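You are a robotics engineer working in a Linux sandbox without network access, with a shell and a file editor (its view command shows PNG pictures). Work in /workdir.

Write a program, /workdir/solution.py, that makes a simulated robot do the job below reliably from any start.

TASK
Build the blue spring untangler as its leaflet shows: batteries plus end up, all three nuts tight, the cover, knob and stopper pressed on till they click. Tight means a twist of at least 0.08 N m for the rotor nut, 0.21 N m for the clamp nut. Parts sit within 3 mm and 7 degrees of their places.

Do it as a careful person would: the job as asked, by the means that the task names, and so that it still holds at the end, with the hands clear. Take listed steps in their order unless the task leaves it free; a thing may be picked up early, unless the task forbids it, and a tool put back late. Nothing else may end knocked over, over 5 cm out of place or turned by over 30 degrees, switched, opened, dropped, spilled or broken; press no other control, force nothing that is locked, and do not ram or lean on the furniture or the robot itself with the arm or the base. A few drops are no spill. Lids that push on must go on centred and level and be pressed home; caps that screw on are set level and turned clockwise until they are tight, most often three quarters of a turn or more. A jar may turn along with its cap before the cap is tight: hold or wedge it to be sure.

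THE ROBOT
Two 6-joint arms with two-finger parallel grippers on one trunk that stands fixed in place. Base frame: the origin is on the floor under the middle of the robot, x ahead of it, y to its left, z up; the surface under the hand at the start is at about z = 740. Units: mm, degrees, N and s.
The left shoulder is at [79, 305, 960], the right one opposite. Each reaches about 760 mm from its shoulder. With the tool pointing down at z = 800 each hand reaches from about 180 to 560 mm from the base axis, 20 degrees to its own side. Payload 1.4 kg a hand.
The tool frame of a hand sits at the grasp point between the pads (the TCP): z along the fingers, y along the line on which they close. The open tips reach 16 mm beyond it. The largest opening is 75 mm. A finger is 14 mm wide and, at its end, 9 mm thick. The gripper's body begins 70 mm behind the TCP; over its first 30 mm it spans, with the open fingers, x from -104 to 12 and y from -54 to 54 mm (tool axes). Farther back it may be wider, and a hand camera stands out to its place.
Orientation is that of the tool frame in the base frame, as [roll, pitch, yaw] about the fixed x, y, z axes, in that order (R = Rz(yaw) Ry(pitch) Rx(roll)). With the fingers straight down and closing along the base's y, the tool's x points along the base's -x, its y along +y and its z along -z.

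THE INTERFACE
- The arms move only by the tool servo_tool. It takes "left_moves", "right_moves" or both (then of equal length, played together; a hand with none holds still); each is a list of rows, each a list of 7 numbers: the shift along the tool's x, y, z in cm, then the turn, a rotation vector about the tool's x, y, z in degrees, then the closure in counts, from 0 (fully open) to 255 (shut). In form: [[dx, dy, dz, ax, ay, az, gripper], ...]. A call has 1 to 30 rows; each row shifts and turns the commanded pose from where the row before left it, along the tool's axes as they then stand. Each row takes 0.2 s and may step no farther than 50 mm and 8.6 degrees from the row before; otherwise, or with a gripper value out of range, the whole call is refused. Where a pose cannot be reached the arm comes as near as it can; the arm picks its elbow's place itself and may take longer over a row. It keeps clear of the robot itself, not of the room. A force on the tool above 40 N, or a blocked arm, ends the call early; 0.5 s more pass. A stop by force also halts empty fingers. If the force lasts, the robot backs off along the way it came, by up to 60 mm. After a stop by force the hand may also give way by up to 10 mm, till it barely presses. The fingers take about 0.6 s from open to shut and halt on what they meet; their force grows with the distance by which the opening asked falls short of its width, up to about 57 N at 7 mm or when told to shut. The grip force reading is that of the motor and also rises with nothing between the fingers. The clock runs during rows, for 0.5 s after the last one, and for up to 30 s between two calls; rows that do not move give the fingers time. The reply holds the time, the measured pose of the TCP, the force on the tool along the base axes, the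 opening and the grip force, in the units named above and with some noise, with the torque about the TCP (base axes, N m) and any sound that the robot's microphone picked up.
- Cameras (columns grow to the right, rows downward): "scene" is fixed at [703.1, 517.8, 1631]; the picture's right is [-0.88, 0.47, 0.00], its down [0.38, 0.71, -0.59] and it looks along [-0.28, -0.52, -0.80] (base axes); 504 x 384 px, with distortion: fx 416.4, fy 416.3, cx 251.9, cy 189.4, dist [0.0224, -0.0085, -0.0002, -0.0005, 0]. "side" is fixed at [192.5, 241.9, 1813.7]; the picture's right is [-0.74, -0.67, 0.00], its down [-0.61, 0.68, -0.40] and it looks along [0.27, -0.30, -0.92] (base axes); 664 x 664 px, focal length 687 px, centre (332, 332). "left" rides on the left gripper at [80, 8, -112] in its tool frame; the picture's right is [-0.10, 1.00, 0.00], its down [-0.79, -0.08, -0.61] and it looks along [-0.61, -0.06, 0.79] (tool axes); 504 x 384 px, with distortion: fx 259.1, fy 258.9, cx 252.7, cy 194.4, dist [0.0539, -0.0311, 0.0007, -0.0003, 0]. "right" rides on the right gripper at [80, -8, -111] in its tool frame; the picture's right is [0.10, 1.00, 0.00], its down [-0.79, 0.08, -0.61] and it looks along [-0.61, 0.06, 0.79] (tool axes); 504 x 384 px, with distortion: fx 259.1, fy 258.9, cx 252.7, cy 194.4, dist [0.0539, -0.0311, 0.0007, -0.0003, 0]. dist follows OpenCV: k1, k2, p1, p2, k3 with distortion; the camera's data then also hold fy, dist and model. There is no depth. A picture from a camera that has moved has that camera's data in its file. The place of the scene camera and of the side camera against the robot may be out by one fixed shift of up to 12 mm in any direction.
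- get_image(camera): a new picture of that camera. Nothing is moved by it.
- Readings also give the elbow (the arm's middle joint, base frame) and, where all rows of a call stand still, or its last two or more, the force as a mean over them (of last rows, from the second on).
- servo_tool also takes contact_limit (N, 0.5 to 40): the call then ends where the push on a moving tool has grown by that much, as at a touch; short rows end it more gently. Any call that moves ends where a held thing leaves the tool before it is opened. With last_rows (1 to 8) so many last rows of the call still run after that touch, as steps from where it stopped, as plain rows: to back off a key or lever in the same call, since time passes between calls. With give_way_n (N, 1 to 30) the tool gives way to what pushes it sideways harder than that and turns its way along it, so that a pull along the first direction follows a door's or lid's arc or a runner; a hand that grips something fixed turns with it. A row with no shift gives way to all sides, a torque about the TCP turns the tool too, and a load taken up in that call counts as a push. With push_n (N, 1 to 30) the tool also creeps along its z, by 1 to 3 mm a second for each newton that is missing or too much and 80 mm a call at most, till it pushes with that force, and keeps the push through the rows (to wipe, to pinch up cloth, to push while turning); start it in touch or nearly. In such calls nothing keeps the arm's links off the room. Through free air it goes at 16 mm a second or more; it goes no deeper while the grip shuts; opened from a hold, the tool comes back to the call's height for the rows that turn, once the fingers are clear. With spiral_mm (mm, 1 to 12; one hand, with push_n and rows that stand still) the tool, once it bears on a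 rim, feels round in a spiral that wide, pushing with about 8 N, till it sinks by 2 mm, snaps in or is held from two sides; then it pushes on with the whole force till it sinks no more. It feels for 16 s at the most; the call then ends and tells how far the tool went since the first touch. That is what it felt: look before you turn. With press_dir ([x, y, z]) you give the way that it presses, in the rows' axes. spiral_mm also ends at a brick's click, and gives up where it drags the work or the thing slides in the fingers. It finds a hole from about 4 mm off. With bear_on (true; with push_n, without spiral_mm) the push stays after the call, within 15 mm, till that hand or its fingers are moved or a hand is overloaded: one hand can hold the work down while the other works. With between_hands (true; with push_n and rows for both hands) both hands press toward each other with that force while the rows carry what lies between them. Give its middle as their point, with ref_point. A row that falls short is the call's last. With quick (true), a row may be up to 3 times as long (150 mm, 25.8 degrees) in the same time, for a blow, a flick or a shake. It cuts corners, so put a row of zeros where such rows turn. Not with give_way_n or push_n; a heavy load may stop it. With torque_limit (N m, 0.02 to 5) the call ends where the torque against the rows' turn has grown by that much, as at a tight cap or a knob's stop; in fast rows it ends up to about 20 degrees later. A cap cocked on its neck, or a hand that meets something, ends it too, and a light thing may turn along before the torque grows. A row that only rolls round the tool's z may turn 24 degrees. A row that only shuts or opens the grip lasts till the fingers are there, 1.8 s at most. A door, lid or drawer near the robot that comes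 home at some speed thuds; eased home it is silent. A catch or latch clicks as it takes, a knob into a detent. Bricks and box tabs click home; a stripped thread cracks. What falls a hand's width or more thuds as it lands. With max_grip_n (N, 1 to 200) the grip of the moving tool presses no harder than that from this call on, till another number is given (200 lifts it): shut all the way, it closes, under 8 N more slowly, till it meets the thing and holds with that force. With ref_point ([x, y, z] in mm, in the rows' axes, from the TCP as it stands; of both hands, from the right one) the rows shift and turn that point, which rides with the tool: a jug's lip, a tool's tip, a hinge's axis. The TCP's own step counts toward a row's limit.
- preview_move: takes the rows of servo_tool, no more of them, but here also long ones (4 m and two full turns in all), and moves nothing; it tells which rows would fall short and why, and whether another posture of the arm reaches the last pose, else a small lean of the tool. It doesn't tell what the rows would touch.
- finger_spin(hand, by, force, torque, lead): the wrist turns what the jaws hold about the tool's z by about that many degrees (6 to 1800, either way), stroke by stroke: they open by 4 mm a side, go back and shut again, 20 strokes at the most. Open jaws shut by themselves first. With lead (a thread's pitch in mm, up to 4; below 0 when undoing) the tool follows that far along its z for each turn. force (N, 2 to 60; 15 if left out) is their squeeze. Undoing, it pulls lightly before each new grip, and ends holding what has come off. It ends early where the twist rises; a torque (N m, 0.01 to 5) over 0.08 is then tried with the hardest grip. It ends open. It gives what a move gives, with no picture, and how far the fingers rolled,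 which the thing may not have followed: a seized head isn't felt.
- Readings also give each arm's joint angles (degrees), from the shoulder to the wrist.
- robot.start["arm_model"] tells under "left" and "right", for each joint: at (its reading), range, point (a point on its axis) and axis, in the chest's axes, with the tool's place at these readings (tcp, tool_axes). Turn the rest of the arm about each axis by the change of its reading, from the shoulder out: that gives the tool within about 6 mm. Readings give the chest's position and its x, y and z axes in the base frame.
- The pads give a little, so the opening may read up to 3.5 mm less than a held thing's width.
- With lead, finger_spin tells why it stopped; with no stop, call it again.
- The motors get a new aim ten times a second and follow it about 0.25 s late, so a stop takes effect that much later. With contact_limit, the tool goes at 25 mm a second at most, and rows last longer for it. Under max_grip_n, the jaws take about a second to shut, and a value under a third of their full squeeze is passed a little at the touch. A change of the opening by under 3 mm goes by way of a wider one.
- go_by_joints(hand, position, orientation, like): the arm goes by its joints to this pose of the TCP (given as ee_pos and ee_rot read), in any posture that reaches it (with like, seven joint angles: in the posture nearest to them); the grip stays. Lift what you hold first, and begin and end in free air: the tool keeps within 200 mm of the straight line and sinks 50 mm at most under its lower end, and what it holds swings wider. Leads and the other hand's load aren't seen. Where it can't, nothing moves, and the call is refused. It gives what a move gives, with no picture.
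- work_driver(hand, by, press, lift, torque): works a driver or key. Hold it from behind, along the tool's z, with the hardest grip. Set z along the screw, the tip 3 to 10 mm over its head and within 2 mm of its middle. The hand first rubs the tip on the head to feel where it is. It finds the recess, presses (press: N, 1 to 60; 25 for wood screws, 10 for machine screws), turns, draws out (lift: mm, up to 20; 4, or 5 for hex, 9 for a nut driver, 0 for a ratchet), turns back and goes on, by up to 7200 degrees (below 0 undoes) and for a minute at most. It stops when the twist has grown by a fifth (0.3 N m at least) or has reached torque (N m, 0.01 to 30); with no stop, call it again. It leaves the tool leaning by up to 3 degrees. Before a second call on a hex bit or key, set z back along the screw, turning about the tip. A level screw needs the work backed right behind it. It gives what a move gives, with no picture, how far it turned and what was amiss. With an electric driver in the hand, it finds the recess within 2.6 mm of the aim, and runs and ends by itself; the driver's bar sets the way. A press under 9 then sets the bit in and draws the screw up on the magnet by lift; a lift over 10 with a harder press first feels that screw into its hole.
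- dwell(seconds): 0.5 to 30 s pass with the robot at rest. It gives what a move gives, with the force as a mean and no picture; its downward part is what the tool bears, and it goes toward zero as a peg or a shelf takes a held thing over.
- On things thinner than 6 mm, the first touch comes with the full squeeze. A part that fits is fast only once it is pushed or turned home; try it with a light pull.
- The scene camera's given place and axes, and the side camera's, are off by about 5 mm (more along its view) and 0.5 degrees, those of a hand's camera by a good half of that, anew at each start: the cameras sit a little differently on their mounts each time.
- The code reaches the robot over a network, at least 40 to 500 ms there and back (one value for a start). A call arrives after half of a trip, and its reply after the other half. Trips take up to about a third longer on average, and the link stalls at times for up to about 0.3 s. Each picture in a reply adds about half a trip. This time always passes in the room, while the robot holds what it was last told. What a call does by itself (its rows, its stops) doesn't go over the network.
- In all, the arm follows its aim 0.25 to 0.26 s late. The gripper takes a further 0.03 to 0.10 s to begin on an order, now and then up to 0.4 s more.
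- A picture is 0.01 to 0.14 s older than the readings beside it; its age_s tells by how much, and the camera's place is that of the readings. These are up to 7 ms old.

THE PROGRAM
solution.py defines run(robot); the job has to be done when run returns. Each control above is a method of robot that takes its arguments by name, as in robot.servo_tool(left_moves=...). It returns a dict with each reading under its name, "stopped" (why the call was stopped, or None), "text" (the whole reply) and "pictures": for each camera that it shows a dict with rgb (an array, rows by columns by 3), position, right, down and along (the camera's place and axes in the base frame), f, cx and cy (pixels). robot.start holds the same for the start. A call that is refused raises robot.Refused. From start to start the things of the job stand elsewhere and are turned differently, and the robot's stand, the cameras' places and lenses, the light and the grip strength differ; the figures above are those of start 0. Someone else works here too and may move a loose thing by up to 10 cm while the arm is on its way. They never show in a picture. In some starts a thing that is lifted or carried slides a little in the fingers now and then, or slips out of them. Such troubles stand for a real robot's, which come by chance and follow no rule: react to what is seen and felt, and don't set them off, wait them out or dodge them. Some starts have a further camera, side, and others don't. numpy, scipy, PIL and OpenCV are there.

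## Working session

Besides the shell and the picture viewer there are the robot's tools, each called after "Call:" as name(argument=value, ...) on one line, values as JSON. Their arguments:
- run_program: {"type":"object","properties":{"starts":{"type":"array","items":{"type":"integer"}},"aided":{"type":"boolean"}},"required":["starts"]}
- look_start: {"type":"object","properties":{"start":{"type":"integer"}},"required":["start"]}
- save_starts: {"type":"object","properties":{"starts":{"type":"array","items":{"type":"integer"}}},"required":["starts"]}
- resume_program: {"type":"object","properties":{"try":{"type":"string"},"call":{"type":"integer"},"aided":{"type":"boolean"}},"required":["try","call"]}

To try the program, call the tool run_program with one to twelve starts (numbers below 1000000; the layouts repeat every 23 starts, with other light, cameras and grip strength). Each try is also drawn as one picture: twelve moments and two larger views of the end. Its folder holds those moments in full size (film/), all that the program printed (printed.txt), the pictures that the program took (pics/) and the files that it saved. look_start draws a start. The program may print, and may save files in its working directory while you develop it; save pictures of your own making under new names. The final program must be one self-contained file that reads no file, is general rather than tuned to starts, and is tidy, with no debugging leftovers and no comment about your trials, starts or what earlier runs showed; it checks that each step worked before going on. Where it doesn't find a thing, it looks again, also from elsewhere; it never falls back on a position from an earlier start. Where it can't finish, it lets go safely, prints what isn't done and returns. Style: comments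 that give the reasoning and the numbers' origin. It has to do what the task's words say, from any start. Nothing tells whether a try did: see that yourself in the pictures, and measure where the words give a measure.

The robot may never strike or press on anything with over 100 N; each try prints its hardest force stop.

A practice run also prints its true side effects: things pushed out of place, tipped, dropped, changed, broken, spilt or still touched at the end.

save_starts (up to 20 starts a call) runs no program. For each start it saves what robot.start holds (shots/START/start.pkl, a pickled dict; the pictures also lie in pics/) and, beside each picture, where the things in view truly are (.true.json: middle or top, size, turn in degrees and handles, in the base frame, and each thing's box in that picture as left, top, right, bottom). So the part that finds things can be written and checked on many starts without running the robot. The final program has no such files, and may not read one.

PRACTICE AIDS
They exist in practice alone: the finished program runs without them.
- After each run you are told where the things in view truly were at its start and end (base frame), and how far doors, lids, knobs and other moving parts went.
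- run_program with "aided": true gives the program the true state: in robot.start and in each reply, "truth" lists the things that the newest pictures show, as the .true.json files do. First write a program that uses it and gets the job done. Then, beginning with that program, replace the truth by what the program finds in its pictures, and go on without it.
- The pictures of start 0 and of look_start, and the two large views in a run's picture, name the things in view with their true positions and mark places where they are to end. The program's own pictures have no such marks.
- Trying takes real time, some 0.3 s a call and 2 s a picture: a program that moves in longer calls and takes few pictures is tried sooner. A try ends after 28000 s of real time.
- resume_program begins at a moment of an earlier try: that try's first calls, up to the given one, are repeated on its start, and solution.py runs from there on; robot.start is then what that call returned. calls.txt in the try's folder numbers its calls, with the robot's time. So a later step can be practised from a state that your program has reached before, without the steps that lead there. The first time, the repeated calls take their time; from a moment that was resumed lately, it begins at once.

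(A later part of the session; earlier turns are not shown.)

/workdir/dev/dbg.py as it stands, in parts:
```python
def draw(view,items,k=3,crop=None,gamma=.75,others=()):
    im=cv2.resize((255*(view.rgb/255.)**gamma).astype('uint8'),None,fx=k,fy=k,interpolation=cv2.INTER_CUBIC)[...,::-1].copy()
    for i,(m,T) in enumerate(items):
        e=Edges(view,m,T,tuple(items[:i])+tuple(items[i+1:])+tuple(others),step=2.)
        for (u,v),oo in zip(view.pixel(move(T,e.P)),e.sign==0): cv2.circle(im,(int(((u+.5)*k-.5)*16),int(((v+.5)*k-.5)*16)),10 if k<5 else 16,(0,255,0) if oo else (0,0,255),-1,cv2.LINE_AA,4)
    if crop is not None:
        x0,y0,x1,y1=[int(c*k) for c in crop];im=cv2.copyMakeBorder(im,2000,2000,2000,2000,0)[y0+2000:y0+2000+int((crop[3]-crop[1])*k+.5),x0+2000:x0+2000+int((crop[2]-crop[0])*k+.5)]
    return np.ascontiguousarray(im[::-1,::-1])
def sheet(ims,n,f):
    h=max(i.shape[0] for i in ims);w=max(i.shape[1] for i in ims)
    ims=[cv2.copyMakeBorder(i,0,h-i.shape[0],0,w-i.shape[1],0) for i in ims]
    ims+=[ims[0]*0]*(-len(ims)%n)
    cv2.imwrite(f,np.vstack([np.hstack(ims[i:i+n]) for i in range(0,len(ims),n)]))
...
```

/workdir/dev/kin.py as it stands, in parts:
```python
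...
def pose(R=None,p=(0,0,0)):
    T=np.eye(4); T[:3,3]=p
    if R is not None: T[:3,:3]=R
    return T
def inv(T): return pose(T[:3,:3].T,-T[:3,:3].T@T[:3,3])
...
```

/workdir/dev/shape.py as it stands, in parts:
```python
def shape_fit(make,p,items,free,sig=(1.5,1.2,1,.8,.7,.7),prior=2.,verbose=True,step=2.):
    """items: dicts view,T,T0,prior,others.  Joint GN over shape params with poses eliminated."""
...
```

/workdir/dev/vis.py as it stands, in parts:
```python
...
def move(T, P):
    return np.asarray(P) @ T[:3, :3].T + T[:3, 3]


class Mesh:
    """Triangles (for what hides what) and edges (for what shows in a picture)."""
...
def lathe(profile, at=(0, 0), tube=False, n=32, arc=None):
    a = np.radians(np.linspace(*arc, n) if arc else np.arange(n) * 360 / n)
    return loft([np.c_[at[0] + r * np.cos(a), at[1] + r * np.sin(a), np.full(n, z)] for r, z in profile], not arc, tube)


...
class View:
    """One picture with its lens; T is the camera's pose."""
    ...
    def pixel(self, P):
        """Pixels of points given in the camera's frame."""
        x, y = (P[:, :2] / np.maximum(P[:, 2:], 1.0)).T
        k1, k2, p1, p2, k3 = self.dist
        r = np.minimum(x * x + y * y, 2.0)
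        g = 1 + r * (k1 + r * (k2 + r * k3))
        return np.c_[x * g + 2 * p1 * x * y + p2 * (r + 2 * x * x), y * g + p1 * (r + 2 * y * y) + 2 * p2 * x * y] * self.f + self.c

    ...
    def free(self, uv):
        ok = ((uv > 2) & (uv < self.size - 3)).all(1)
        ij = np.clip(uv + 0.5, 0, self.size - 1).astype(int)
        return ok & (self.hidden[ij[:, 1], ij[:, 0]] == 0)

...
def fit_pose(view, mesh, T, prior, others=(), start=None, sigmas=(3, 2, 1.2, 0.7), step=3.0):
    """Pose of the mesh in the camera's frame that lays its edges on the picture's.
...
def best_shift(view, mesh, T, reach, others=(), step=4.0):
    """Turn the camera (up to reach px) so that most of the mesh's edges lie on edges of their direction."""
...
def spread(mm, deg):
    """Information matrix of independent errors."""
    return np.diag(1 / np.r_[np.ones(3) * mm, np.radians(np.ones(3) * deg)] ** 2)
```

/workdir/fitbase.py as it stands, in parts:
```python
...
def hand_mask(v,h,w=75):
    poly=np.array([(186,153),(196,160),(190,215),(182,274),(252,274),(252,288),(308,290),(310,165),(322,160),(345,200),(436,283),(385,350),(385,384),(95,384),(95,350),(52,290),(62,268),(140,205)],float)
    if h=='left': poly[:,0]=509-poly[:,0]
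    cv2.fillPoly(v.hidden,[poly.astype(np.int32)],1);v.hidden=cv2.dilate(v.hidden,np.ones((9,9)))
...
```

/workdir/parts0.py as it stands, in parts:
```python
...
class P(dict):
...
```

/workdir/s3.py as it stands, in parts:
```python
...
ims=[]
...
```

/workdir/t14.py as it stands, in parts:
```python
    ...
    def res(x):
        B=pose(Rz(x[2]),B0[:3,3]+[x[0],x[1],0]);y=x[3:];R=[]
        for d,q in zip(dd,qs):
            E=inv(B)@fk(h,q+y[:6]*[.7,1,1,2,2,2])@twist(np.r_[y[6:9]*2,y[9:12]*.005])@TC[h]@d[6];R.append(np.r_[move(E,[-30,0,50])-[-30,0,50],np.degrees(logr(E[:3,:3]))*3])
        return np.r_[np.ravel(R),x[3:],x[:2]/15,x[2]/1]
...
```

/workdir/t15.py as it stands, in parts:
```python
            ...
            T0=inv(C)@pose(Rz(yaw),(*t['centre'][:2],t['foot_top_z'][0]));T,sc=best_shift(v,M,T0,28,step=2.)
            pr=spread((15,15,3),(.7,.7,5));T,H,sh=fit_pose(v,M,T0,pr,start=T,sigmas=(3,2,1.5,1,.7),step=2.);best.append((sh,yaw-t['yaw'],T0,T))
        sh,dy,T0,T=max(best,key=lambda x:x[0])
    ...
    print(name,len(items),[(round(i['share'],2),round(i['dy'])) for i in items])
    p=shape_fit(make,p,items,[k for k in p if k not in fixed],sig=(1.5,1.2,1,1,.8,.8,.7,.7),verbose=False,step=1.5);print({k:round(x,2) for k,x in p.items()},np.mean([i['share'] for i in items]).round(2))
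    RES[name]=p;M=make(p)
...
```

View /workdir/v/a.png

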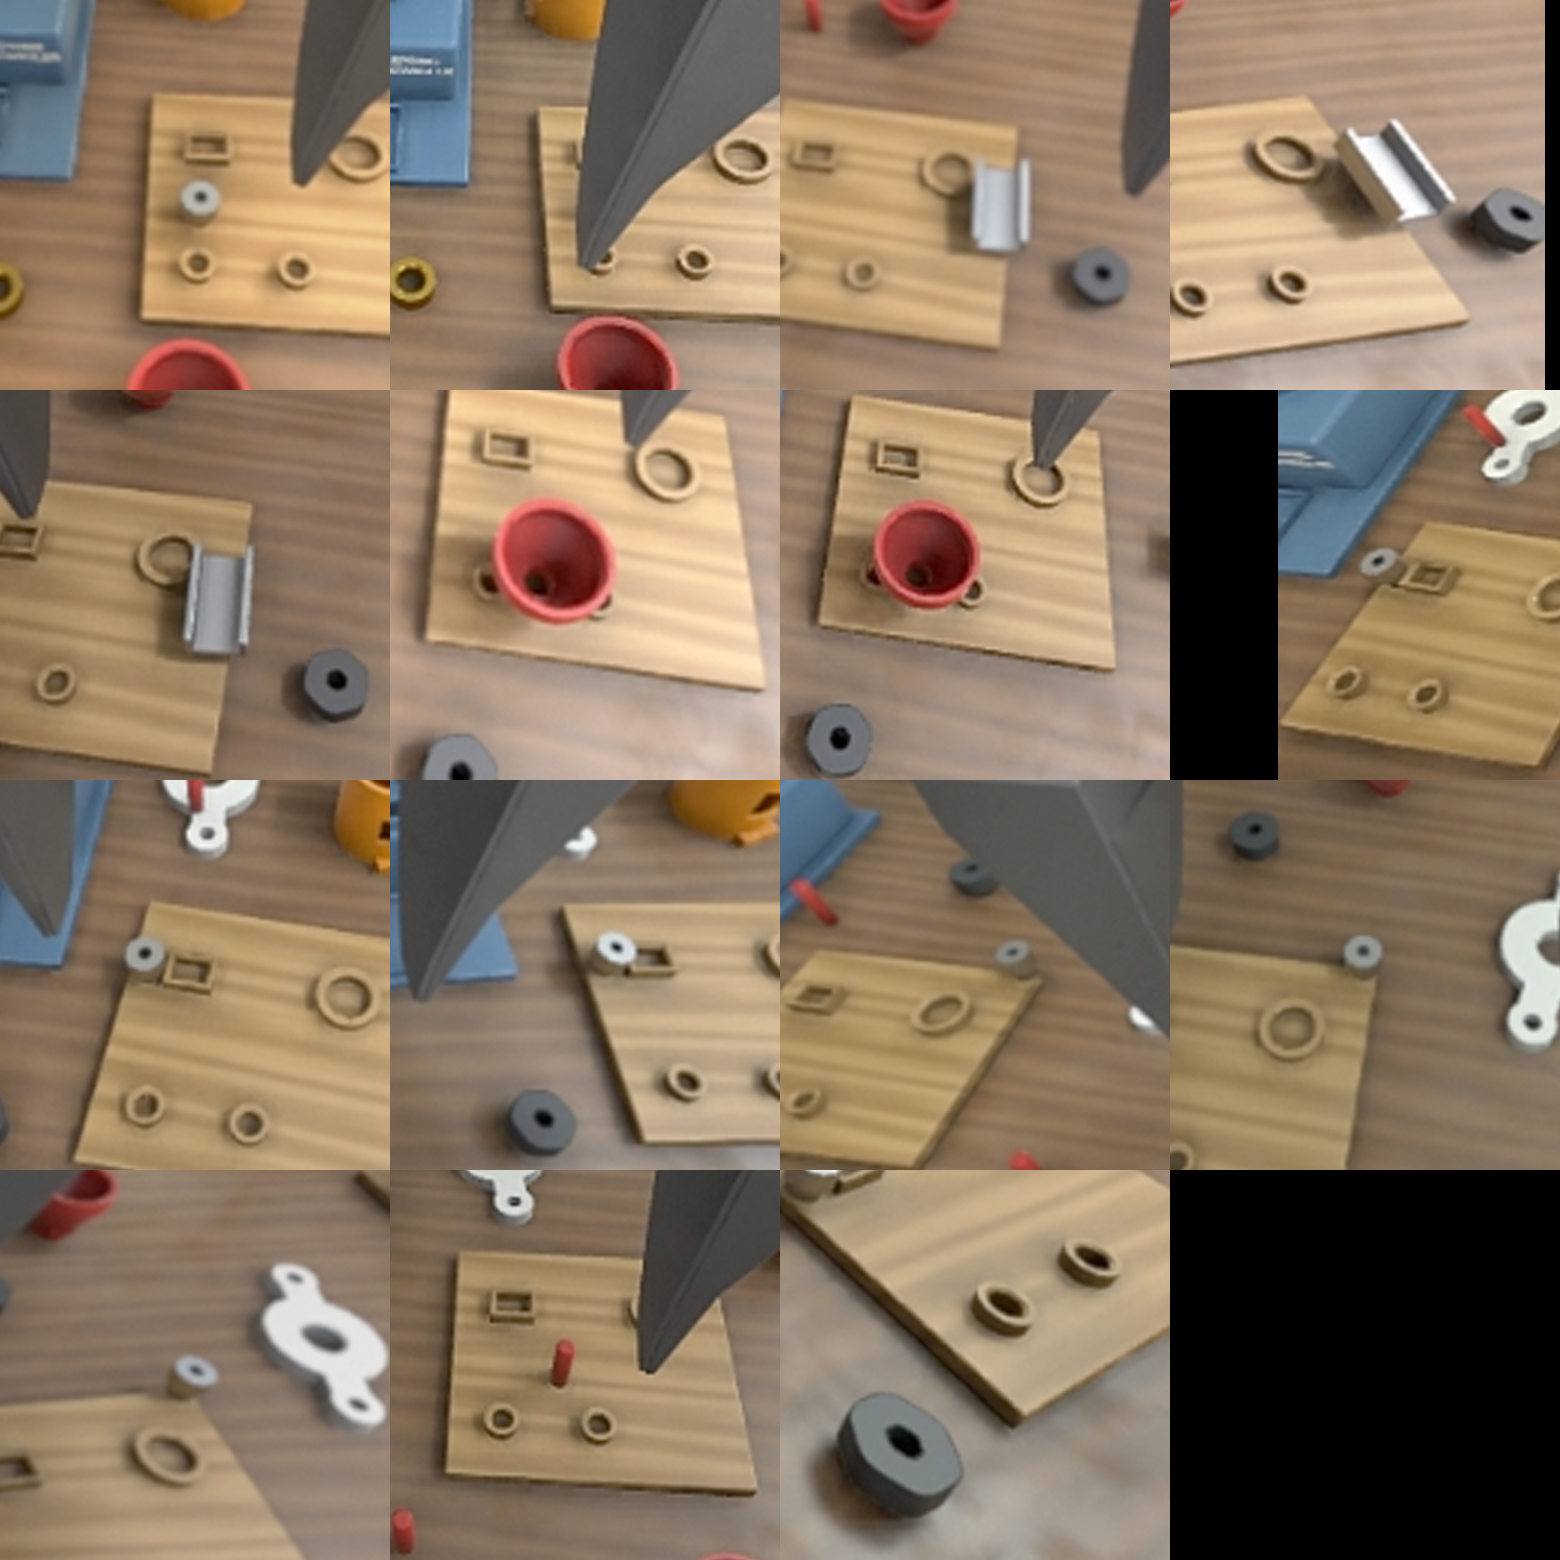

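```bash
cd /workdir; sed -i 's/B0\[:3,3\]+\[x\[0\],x\[1\],0\]/B0[:3,3]+[x[0],x[1],3.3]/' t14.py; OMP_NUM_THREADS=1 python t14.py >/dev/null; cp partfits.pkl partfits_old.pkl
sed -i 's/spread((15,15,3),(.7,.7,5))/spread((15,15,.8),(.5,.5,5))/; s/\[k for k in p if k not in fixed\]/list(p)/' t15.py
time OMP_NUM_THREADS=1 python t15.py cell spacer rotor drum cup chute hopper cover knob nut peg | grep -v '^[a-z]* [a-z]* [0-9]'
cat > s7.py <<'EOF'
exec(open('s3.py').read().split("st=pickle")[0])
def m_stop(p): return [lathe([(p.n,0),(p.n,p.z0)]),lathe([(p.r,p.z0),(p.r,p.z1)],n=48),lathe([(p.k,p.z1),(p.k,p.h)],n=24)]
p=dict(n=19.5,z0=5,r=23.3,z1=8,k=8,h=22);make=lambda p:Mesh(*m_stop(P(p)));m=make(p);items=[];ims=[]
for s0,guess in ((0,(-175,170)),(5,(-55,345)),(18,(90,305))):
  for s,i,h,r,pic,B,T,sh in D:
    if s!=s0 or sh<.7: continue
    v=View(pic,inv(T));hand_mask(v,h);X=T@pose(None,(*guess,-3.3));c=X[:3,3][None]
    if c[0,2]<50 or not v.free(v.pixel(c))[0] or np.linalg.norm(c)>380: continue
    Y,sc=best_shift(v,m,X,35,step=2.);Y,H,sh=fit_pose(v,m,X,spread((40,40,.7),(.3,.3,3)),start=Y,sigmas=(3,2,1.5,1,.7),step=2.);print(s,i,round(sh,2),(inv(T)@Y)[:3,3])
    if sh>.6: items.append(dict(view=v,T=Y,T0=X,prior=spread((40,40,.5),(.3,.3,3))))
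p=shape_fit(make,p,items,list(p),sig=(2,1.5,1.5,1.2,1,1,.8,.8,.7,.7),prior=4,verbose=False,step=1.5);print({k:round(x,2) for k,x in p.items()})
for it in items[:8]:
    v=it['view'];uv=v.pixel(move(it['T'],[[0,0,10]]))[0];ims.append(draw(v,[(make(p),it['T'])],5,(uv[0]-40,uv[1]-40,uv[0]+40,uv[1]+40),.6))
sheet(ims,4,'v/b.png')
EOF
OMP_NUM_THREADS=1 python s7.py
```

```text
{'r': 12.64, 'b': 37.24, 'h': 48.3, 'e': 0.47, 'n': 3.2} 0.94
{'r': 11.69, 'h': 9.84, 'i': 7.39, 'c': 0.25} 0.94
{'r': 22.74, 'd': 8.84, 'a': 4.09, 'b': 5.38, 'o': 7.08, 'h': 15.67, 'i': 4.36, 'y': 16.08} 0.9
{'r': 27.02, 'h': 59.41, 'i': 23.51, 'w0': 18.37, 'w1': 35.4, 'wa': 14.35, 'k': 31.95, 'ky': 12.48, 'kz': 6.39} 0.91
{'a': 20.91, 'b': 22.95, 'h': 36.03, 'w': 2.89, 'c': 5.29} 0.87
{'s': 2.08, 'x': -0.69, 'z': 13.21, 'w': 13.31, 'h': 12.1, 't': 3.46, 'f': 1.7, 'l': 21.71, 'a': 4.79, 'b': 8.15} 0.87
{'r': 27.96, 'h': 8.81, 'i': 10.02, 'e': 11.22, 'ei': 4.03, 'y': 44.46, 'a': 9.16} 0.9
{'n': 9.19, 'z0': 7.8, 'c': 13.59, 'z1': 7.88, 'm': 10.29, 'r': 23.29, 'z2': 32.24, 'h': 41.29, 'i': 20.01} 0.84
{'a': 36.48, 'b': 19.89, 'h': 27.22} 0.97
{'r': 12.71, 'h': 17.28, 'e': 1.47} 0.99
{'n': 6.31, 'z': 7.62, 'r': 8.89, 'h': 17.99, 'i': 2.84} 0.91
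{'n': 8.98, 'z': 4.48, 'r': 13.84, 'c': 2.9, 'h': 16.59, 'i': 3.84} 0.97
{'r': 4.15, 'e': 1.16, 'h': 32.21} 0.98
0 0 0.78 [-180.47  181.11   -2.92]
0 6 0.76 [-179.83  180.73   -3.  ]
0 7 0.78 [-180.47  180.84   -2.57]
{'n': 18.93, 'z0': 6.6, 'r': 23.7, 'z1': 6.71, 'k': 6.64, 'h': 21.1}
real	1m8.577s
user	1m5.297s
sys	0m3.757s
```

View /workdir/v/b.png

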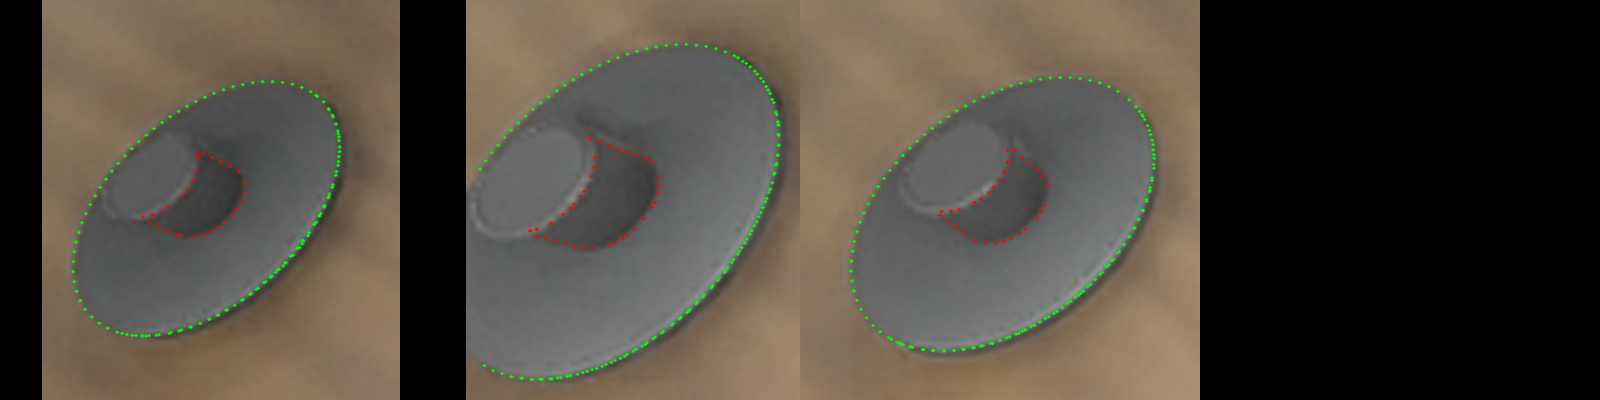

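```bash
mkdir -p /workdir/src; cd /workdir
cat > src/1_geometry.py <<'EOF'
"""Build the spring untangler with two soft arms, guided by the two hand cameras.

The arms read their own pose some millimetres and degrees wrong, while the parts fit with about half a
millimetre to spare. So whatever matters is measured in pictures: shapes of the base, the parts and the
fingers are laid on the edges that a camera sees, and one Kalman filter keeps what that tells about the
arms and the part in hand. One hand works; the other looks on from the side, which gives the depth that
the working hand's camera lacks. Units: mm, degrees, N. Poses are 4 x 4 matrices in the robot's base frame.
"""
import copy
import math

import cv2
import numpy as np
from scipy.spatial.transform import Rotation

TABLE = 740.0


class Setback(Exception):
    """Something did not go as planned; the step is to be taken up anew from what can be seen."""


# ---------------------------------------------------------------- poses

def spin(axis, degrees):
    a, i, j = np.radians(degrees), (axis + 1) % 3, (axis + 2) % 3
    T = np.zeros(np.shape(a) + (4, 4))
    T[..., axis, axis] = T[..., 3, 3] = 1
    T[..., i, i] = T[..., j, j] = np.cos(a)
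    T[..., j, i], T[..., i, j] = np.sin(a), -np.sin(a)
    return T


def Rx(degrees):
    return spin(0, degrees)


def Ry(degrees):
    return spin(1, degrees)


def Rz(degrees):
    return spin(2, degrees)


def shift(x, y, z):
    return pose(np.eye(3), (x, y, z))


def up(z):
    return shift(0, 0, z)


def pose(R, p):
    T = np.eye(4)
    T[:3, :3], T[:3, 3] = R, p
    return T


def inv(T):
    return pose(T[:3, :3].T, -T[:3, :3].T @ T[:3, 3])


def move(T, P):
    return np.asarray(P) @ T[:3, :3].T + T[:3, 3]


def twist(x):
    """Pose from a shift (mm) and a rotation vector (rad)."""
    return pose(cv2.Rodrigues(np.array(x[3:], float))[0], x[:3])


def untwist(T):
    return np.concatenate([T[:3, 3], cv2.Rodrigues(T[:3, :3])[0][:, 0]])


def spread(mm, degrees):
    """Covariance of a twist whose six errors are independent."""
    return np.diag(np.r_[np.ones(3) * mm, np.radians(np.ones(3) * degrees)] ** 2)


def norm(v):
    return np.linalg.norm(v, axis=-1)


def unit(v):
    return v / (norm(v)[..., None] + 1e-12)


def wrap(degrees, period=360):
    return (degrees + period / 2) % period - period / 2


def bearing(v):
    return math.degrees(math.atan2(v[1], v[0]))


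def lean(T):
    """Angle between the pose's z and the vertical."""
    return math.degrees(math.acos(np.clip(T[2, 2], -1, 1)))


# ---------------------------------------------------------------- the arm's links
# Lengths and ranges are those of robot.start["arm_model"]. The six joints that move are, in this order:
# shoulder yaw, shoulder pitch, elbow, wrist pitch, wrist side tilt, roll.

DOWN = Ry(180)
UPPER_ARM, FOREARM = 264.0, math.hypot(245, 60)
STRAIGHT = math.degrees(math.atan2(60, 245))
LOWEST = np.array([-148, -88, STRAIGHT, -88, -88, -118])
HIGHEST = np.array([148, 118, 175, 88, 88, 118])
AXES = (2, 1, 1, 1, 0, 2)
LINKS = (np.eye(4), shift(20, 0, 0), up(264) @ Ry(-90), shift(245, 0, 60) @ Ry(-90), up(-74), np.eye(4))
TOOL = shift(-44, 0, -166.3) @ DOWN


def shoulder(side):
    """side is 1 for the left arm and -1 for the right."""
    return np.array([60.0, 300.0 * side, 960.0])


def chain(side, q):
    """Frames of the six joints and of the tool."""
    frames = [shift(*shoulder(side))]
    for link, axis, angle in zip(LINKS, AXES, q):
        frames.append(frames[-1] @ link @ spin(axis, angle))
    return frames[1:] + [frames[-1] @ TOOL]


def forward(side, q):
    return chain(side, q)[-1]


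def backward(side, T):
    """Joint angles (elbow up) for one tool pose or a stack of them; NaN where the arm is too short."""
    F = T @ inv(TOOL)
    W = F[..., :3, 3] - shoulder(side)
    yaw = np.degrees(np.arctan2(W[..., 1], W[..., 0]))
    M = Rz(-yaw) @ F
    pitch = np.arctan2(M[..., 0, 2], M[..., 2, 2])
    r, z = norm(W[..., :2]) - 20 + 74 * np.sin(pitch), W[..., 2] + 74 * np.cos(pitch)
    c = (r * r + z * z - UPPER_ARM ** 2 - FOREARM ** 2) / (2 * UPPER_ARM * FOREARM)
    bend = np.arccos(np.where(np.abs(c) <= 1, c, np.nan))
    upper = np.degrees(np.arctan2(r, z) - np.arctan2(FOREARM * np.sin(bend), UPPER_ARM + FOREARM * c))
    elbow = np.degrees(bend) + STRAIGHT
    return np.stack([yaw, upper, elbow, 180 + np.degrees(pitch) - upper - elbow,
                     -np.degrees(np.arcsin(np.clip(M[..., 1, 2], -1, 1))),
                     np.degrees(np.arctan2(M[..., 1, 0], M[..., 1, 1]))], -1)


def jacobian(side, q, point):
    """Shift of a point that rides with the tool (mm) and turn of the tool (rad) per radian of each joint."""
    frames = chain(side, q)
    axes = np.array([F[:3, axis] for F, axis in zip(frames, AXES)])
    return np.vstack([np.cross(axes, point - np.array(frames)[:6, :3, 3]).T, axes.T])


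def strain(q):
    """Cost of a posture: infinite beyond the joints' ends, and rising near them and as the elbow straightens."""
    room = np.minimum(q - LOWEST, HIGHEST - q)
    cost = ((np.maximum([12, 12, 45, 12, 25, 25] - room, 0) / [6, 6, 15, 6, 12, 12]) ** 2).sum(-1)
    return np.where((room > [3, 3, 9, 3, 3, 3]).all(-1), cost + (q[..., 4] / 60) ** 2, np.inf)
EOF
cat > src/2_shapes.py <<'EOF'


# ---------------------------------------------------------------- meshes

class Mesh:
    """Triangles (for what hides what), edges (for what shows in a picture) and points (for what is in the way).

    A piece is (corners, triangles) or (corners, triangles, tone); tone is its brightness against the
    other pieces, and 0 where that can't be told, as on bright steel.
    """

    def __init__(self, *pieces):
        first = np.cumsum([0] + [len(p[0]) for p in pieces])
        self.V = np.vstack([p[0] for p in pieces])
        F = np.vstack([p[1] + n for p, n in zip(pieces, first)])
        tone = np.concatenate([np.full(len(p[1]), p[2] if len(p) > 2 else 1.0) for p in pieces])
        N = np.cross(self.V[F[:, 1]] - self.V[F[:, 0]], self.V[F[:, 2]] - self.V[F[:, 0]])
        real = norm(N) > 1e-6
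        self.F, self.N, self.tone, self.stuff = F[real], unit(N[real]), tone[real], np.zeros(real.sum(), int)
        sides = {}
        for k, (a, b, c) in enumerate(self.F.tolist()):
            for pair in ((a, b), (b, c), (c, a)):
                sides.setdefault(tuple(sorted(pair)), []).append(k)
        E = np.array([pair + tuple(faces) for pair, faces in sides.items() if len(faces) == 2])
        bend = (self.N[E[:, 2]] * self.N[E[:, 3]]).sum(1)
        self.E, self.crease = E[bend < 0.99995], bend[bend < 0.99995] < 0.6

    def at(self, T):
        other = copy.copy(self)
        other.V, other.N = move(T, self.V), self.N @ T[:3, :3].T
        return other

    def __add__(self, other):
        both, v, f = copy.copy(self), len(self.V), len(self.F)
        for name, offset in dict(V=0, F=v, N=0, tone=0, stuff=self.stuff.max() + 1, E=[v, v, f, f]).items():
            setattr(both, name, np.concatenate([getattr(self, name), getattr(other, name) + offset]))
        both.crease = np.concatenate([self.crease, other.crease])
        return both

    def points(self, step):
        """Points on the surface about step apart; corners and edges come first, so thinning keeps them."""
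        A, B = self.V[self.E[self.crease, 0]], self.V[self.E[self.crease, 1]]
        tri, rng = self.V[self.F], np.random.default_rng(0)
        area = norm(np.cross(tri[:, 1] - tri[:, 0], tri[:, 2] - tri[:, 0])) / 2
        e = rng.choice(len(A), int(3 * norm(B - A).sum() / step), p=norm(B - A) / norm(B - A).sum())
        f = rng.choice(len(tri), int(4 * area.sum() / step ** 2), p=area / area.sum())
        P = np.vstack([self.V, A[e] + (B - A)[e] * rng.random((len(e), 1)),
                       np.einsum('ni,nij->nj', rng.dirichlet([1, 1, 1], len(f)), tri[f])])
        return P[np.unique(np.floor(P / step) @ [1, 1e3, 1e6], return_index=True)[1]]


def loft(rings, closed=True, tube=False):
    """Skin over rings that run anticlockwise, from the bottom up the outside."""
    m, n, F = len(rings), len(rings[0]), []
    for i in range(m if tube else m - 1):
        for j in range(n if closed else n - 1):
            a, b, c, d = i * n + j, i * n + (j + 1) % n, (i + 1) % m * n + (j + 1) % n, (i + 1) % m * n + j
            F += [(a, b, c), (a, c, d)]
    if not tube:
        for j in range(1, n - 1):
            F += [(0, j + 1, j), ((m - 1) * n, (m - 1) * n + j, (m - 1) * n + j + 1)]
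    elif not closed:
        for i in range(1, m - 1):
            F += [(0, i * n, (i + 1) * n), (n - 1, (i + 2) * n - 1, (i + 1) * n - 1)]
    return np.vstack(rings).astype(float), np.array(F)


def lathe(profile, at=(0, 0), tube=False, n=32, arc=None):
    """A profile of (radius, height) turned about an upright axis."""
    a = np.radians(np.linspace(*arc, n) if arc else np.arange(n) * 360 / n)
    rings = [np.c_[at[0] + r * np.cos(a), at[1] + r * np.sin(a), np.full(n, z)] for r, z in profile]
    return loft(rings, not arc, tube)


def block(x0, x1, y0, y1, profile, corner=0.0, tube=False):
    """A rectangle swept along a profile of (inset, height), with round corners if asked."""
    rings = []
    for inset, z in profile:
        r = max(corner - inset, 0.05) if corner else 0.0
        rings.append([(x - sx * (inset + r) + r * math.cos(a), y - sy * (inset + r) + r * math.sin(a), z)
                      for k, (x, y, sx, sy) in enumerate(((x1, y1, 1, 1), (x0, y1, -1, 1),
                                                          (x0, y0, -1, -1), (x1, y0, 1, -1)))
                      for a in (np.radians(90 * k + np.linspace(0, 90, 4)) if corner else [0.0])])
    return loft(rings, True, tube)


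def box(x0, x1, y0, y1, z0, z1):
    return block(x0, x1, y0, y1, [(0, z0), (0, z1)])


def soft_box(x0, x1, y0, y1, z0, z1, radius):
    """A box whose upright and upper edges are rounded."""
    top = [(radius * (1 - math.cos(a)), z1 - radius * (1 - math.sin(a))) for a in np.radians([0, 30, 60, 90])]
    return block(x0, x1, y0, y1, [(0, z0)] + top, radius)


def frame(x, y, a, b, z0, z1, wall):
    """A wall round a rectangle of half sides a and b, with a 1 mm lead-in."""
    return block(x - a, x + a, y - b, y + b, [(0, z0), (0, z1), (wall - 1, z1), (wall, z1 - 1), (wall, z0)], tube=True)


def rod(radius, z0, z1, at=(0, 0), n=16):
    return lathe([(radius, z0), (radius, z1 - 0.8), (radius - 0.8, z1)], at, n=n)


def ring(outer, inner, z0, z1, at=(0, 0), n=32, arc=None):
    return lathe([(outer, z0), (outer, z1), (inner + 0.6, z1), (inner, z1 - 0.6), (inner, z0)], at, True, n, arc)


def hexagon(radius, z0, z1):
    """With blunt corners; flats face along y."""
    a = np.radians([60 * k + d for k in range(6) for d in (-14.5, 0, 14.5)])
    r = radius * np.tile([0.975, 1, 0.975], 6)
    return loft([np.c_[r * np.cos(a), r * np.sin(a), np.full(18, z)] for z in (z0, z1)])


def toned(tone, piece):
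    return piece + (tone,)


def placed(T, piece):
    return move(T, piece[0]), piece[1]


# ---------------------------------------------------------------- the kit
# All sizes were measured by fitting these shapes to pictures of the kit. The base's frame lies on the
# table under the rotor's shaft, with x toward the leaflet; a part's frame lies in the middle of its
# underside and is turned like the base's once the part is in.

CELLS, KNOB, CUP, CHUTE, POST, SOCKET = (4.4, 102.3), (-81.5, 94.2), -90.2, -49.0, 45.0, 16.0
DECK, HOUSING = 10.0, 55.9

BASE = Mesh(soft_box(-118, 44.7, -65.8, 132.4, 0, DECK, 1.5),
            soft_box(-59.4, 37.4, -58, 58, DECK, HOUSING, 4.1),
            soft_box(-104.2, -58, 70.2, 119.8, DECK, 28.5, 4.9),
            toned(0, rod(2.6, 28.5, 37.9, KNOB, 12)),
            block(-32.4, 41.2, 81.5, 123.3, [(0, DECK), (0, 35.6), (4.5, 35.6), (4.5, DECK)], tube=True),
            toned(0.35, frame(*CELLS, 32.3, 16.4, DECK, 42.7, 3.8)),
            toned(0.35, box(2.9, 5.9, 89.8, 115, DECK, 42.2)),
            frame(CUP, 0, 24.7, 26.7, DECK, 14.8, 3.4),
            frame(CHUTE, 0, 8.5, 11.6, HOUSING, 63.2, 3.5),
            toned(0, rod(3.8, HOUSING, 141.9, (0, POST))),
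            toned(0, rod(3.8, HOUSING, 141.9, (0, -POST))),
            toned(0, block(-3.8, 3.8, -5.4, 5.4, [(0, HOUSING), (0, 73.7), (1, 74.7)])),
            toned(0, rod(2.8, 74.7, 86.8, n=12)),
            ring(31.9, 27.3, HOUSING, 63.5, n=28, arc=(-150, 150)))

# What else stands on the bench, in the base's frame: the bench top, the stretch of it where the parts
# lie, the parts' wooden tray, and (drawn large) the twine, the spools and the next kit.
BENCH, AREA, TRAY = (-262, 300, -430, 420), (-275, 240, -415, 435), (-193, -59, -250, -106)
TRAY_TOP = 9.0
FURNITURE = Mesh(box(*TRAY, 0, TRAY_TOP + 1), lathe([(58, 0), (58, 60)], (258, 338), n=16),
                 box(230, 320, -520, -205, 0, 90), box(-140, 110, -600, -440, 0, 130))
LEAFLET = Mesh(placed(Ry(22), box(0, 4, -205, 265, 0, 330)))


class Kind:
    """A sort of part: its shape, its colour, and how it may be held and may lie.

    fold: how many turns about z leave it the same (0: all). zone: the heights between which pads find a hold.
    floor: the fingers stay above this. widths: how wide it is for each heading of the hand (degrees from the
    part's x) that finds a hold; one number if all do. rests: how it can lie besides standing.
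    """

    def __init__(self, name, colour, fold, zone, floor, widths, rests, *pieces):
        self.name, self.colour, self.fold, self.zone, self.floor = name, colour, fold, zone, floor
        self.widths = widths if isinstance(widths, dict) else dict.fromkeys(range(0, 360, 10), widths)
        self.mesh = Mesh(*pieces)
        self.points = self.mesh.points(3)
        self.height, self.radius = self.mesh.V[:, 2].max(), norm(self.mesh.V[:, :2]).max()
        self.middle = np.array([0, 0, self.height / 2])
        self.rests = [self.resting(R) for R in (np.eye(4),) + rests]

    def resting(self, R):
        """The part turned by R, with its middle over the origin and its lowest point level with that."""
        x, y, _ = move(R, self.middle)
        return shift(-x, -y, -move(R, self.mesh.V)[:, 2].min()) @ R


def oblong(across_y, across_x):
    return {0: across_y, 90: across_x, 180: across_y, 270: across_x}


SIDE, OVER = Ry(90), Ry(180)
SLOPE = shift(-0.7, 0, 13.2) @ Ry(-6.2)
CELL = Kind('battery', 'green', 0, (33, 47), 35, 25.2, (SIDE, OVER),
            toned(0.5, lathe([(11.8, 0), (12.6, 0.8), (12.6, 37.2)])),
            rod(12.62, 37.2, 48.3, n=32), lathe([(3.2, 48.3), (3.2, 50)], n=12))
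DIAL = Kind('speed knob', 'yellow', 0, (3, 15.5), 3, 25.6, (SIDE, OVER),
            lathe([(12.7, 0), (12.7, 15.8), (11.2, 17.3)]))
COVER = Kind('battery cover', 'dark', 2, (6, 26), 8, {0: 39.8, 180: 39.8}, (Rx(90), OVER),
             box(-36.5, 36.5, -19.9, 19.9, 0, 27.3))
SPACER = Kind('spacer', 'yellow', 0, (1, 9.5), 2, 23.6, (),
              ring(11.7, 7.2, 0, 9.9))
ROTOR = Kind('rotor', 'light', 2, (1, 8.5), 2, 45.5, (),
             lathe([(22.75, 0), (22.75, 8.9)], n=48), toned(0.4, box(-4.1, 4.1, -5.4, 5.4, 8.9, 8.95)),
             ring(7.1, 4.4, 8.9, 15.8, (0, SOCKET), 20), ring(7.1, 4.4, 8.9, 15.8, (0, -SOCKET), 20))
ROTOR_NUT = Kind('rotor nut', 'steel', 0, (8, 17.5), 8.5, 17.8, (SIDE, OVER),
                 toned(0.7, lathe([(6.3, 0), (6.3, 7.6)], n=20)), ring(8.9, 2.6, 7.6, 18, n=24))
PEG = Kind('peg', 'red', 0, (13, 30), 12, 8.4, (SIDE,),
           lathe([(3.1, 0), (4.15, 1.1), (4.15, 31), (3.1, 32.1)], n=20))
BIN = Kind('cup', 'purple', 2, (16, 35), 14, oblong(46, 42), (SIDE, Rx(90), OVER),
           block(-21, 21, -23, 23, [(0, 0), (0, 36.5), (2.9, 36.5), (2.9, 2)], 5.3, True), box(-18, 18, -20, 20, 0, 2))
DRUM = Kind('drum', 'yellow', 1, (38, 58), 38, 54, (OVER,),
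            lathe([(27, 0), (27, 59.6), (23.5, 59.6), (23.5, 0)], tube=True, n=48), box(-32, -23.5, -12.5, 12.5, 0, 6.3),
            toned(0, lathe([(27.05, 18.4), (27.05, 35.5), (23.45, 35.5), (23.45, 18.4)], tube=True, n=9, arc=(151, 209))))
SLIDE = Kind('chute', 'steel', 1, (14, 25), 13, oblong(26.3, 44), (Rx(69), Rx(-69), OVER),
             placed(SLOPE, box(-21.5, 21.5, -13.2, -9.8, 0, 12)), placed(SLOPE, box(-21.5, 21.5, 9.8, 13.2, 0, 12)),
             placed(SLOPE, box(-21.5, 21.5, -9.8, 9.8, 0, 1.7)), box(-4.8, 4.8, -8.1, 8.1, 0, 14))
PLATE = Kind('plate', 'light', 2, (1, 8.5), 2, 56, (),
             ring(28, 10, 0, 8.9, n=48), ring(11.2, 4, 0, 8.9, (0, POST), 24), ring(11.2, 4, 0, 8.9, (0, -POST), 24),
             box(-9.2, 9.2, 24, 39, 0, 8.9), box(-9.2, 9.2, -39, -24, 0, 8.9))
CLAMP_NUT = Kind('clamp nut', 'dark', 6, (5, 16.3), 4, dict.fromkeys(range(0, 360, 60), 26), (Rx(90), OVER),
                 lathe([(9, 0), (9, 4.6)], n=24), hexagon(13.85, 4.6, 16.7),
                 toned(0.3, lathe([(3.85, 16.7), (3.85, 16.75)], n=16)))
HOPPER = Kind('hopper', 'red', 0, (32.5, 41), 26, 46.6, (Ry(69), OVER),
              lathe([(8.2, 0), (9.2, 1), (9.2, 7.2), (13.6, 7.2), (13.6, 8.2), (10.3, 8.3), (23.3, 32.4), (23.3, 41.5),
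                     (20, 41.5), (20, 32.4), (6.7, 8.2), (6.7, 0)], tube=True, n=40))
STOPPER = Kind('stopper', 'dark', 0, (8, 20.5), 8.5, 13.6, (),
               lathe([(19.5, 0), (19.5, 4.6)]), lathe([(23.5, 4.6), (23.5, 6.9)], n=48), lathe([(6.8, 6.9), (6.8, 21.1)], n=24))


# ---------------------------------------------------------------- the hand
# A finger's cross sections as the hand's camera shows them: (z, front x, back x, thickness), in the tool's frame.

FINGER = ((-56, 9.7, -77, 22.8), (-35, 6.6, -44.3, 16.9), (-12, 6.9, -26.3, 7), (7, 6.2, -13.3, 4), (16.1, 5.9, -6.8, 2.5))
FINGERS = [Mesh(loft([(np.array([(a, 0.4, z), (a, 0.4 + t, z), (b, 0.4 + t / 2, z), (b, 0.4, z)]) * [1, s, 1])[::s]
                      for z, a, b, t in FINGER])) for s in (1, -1)]
PALM = Mesh(box(-104, 12, -56, 56, -100, -56), lathe([(32, -200), (32, -100)], (-44, 0), n=10),
            box(12, 92, -20, 20, -125, -98))
PALM_POINTS = PALM.points(12)


def fingers(width):
    return FINGERS[0].at(shift(0, width / 2, 0)) + FINGERS[1].at(shift(0, -width / 2, 0))


def hand_corners(width):
    """The points of the hand that can be lowest: tips, wings, body and camera."""
    tip = width / 2 + 9
    return np.array([(x, s * y, z) for s in (1, -1) for x, y, z in (
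        (7, tip, 16), (-7, tip, 16), (-104, tip, -58), (-104, 54, -70), (12, 60, -66), (92, 20, -100), (92, 20, -124))])


def hand_gap(P, width):
    """Distance from the hand to the nearest of the points P (tool frame); the fingers count as 9 mm thick."""
    P = P[(np.abs(P - [-6, 0, -92]) < [130, 95, 140]).all(1)]
    if not len(P):
        return 30.0
    x, y, z = P[:, 0], np.abs(P[:, 1]), P[:, 2]
    across = np.maximum(width / 2 - y, y - width / 2 - np.clip(1 - 0.42 * z, 9, 23))

    def outside(*gaps):
        gaps = np.array(gaps)
        return (norm(np.maximum(gaps, 0).T) + np.minimum(gaps.max(0), 0)).min()

    return min(outside(across, np.maximum(z - 16, -70 - z), np.maximum(x - 7, 0.6 * z - 0.8 * x - 15.2)),
               outside(across, np.maximum(0.96 * z - 0.29 * x + 25.7, -70 - z), np.maximum(x - 7, -104 - x)),
               outside(np.abs(x + 46) - 58, y - 56, np.abs(z + 86) - 20),
               outside(np.hypot(x + 44, y) - 32, np.abs(z + 150) - 50),
               outside(np.abs(x - 52) - 40, y - 20, np.abs(z + 112) - 12))
EOF
```

```text
(no output)
```

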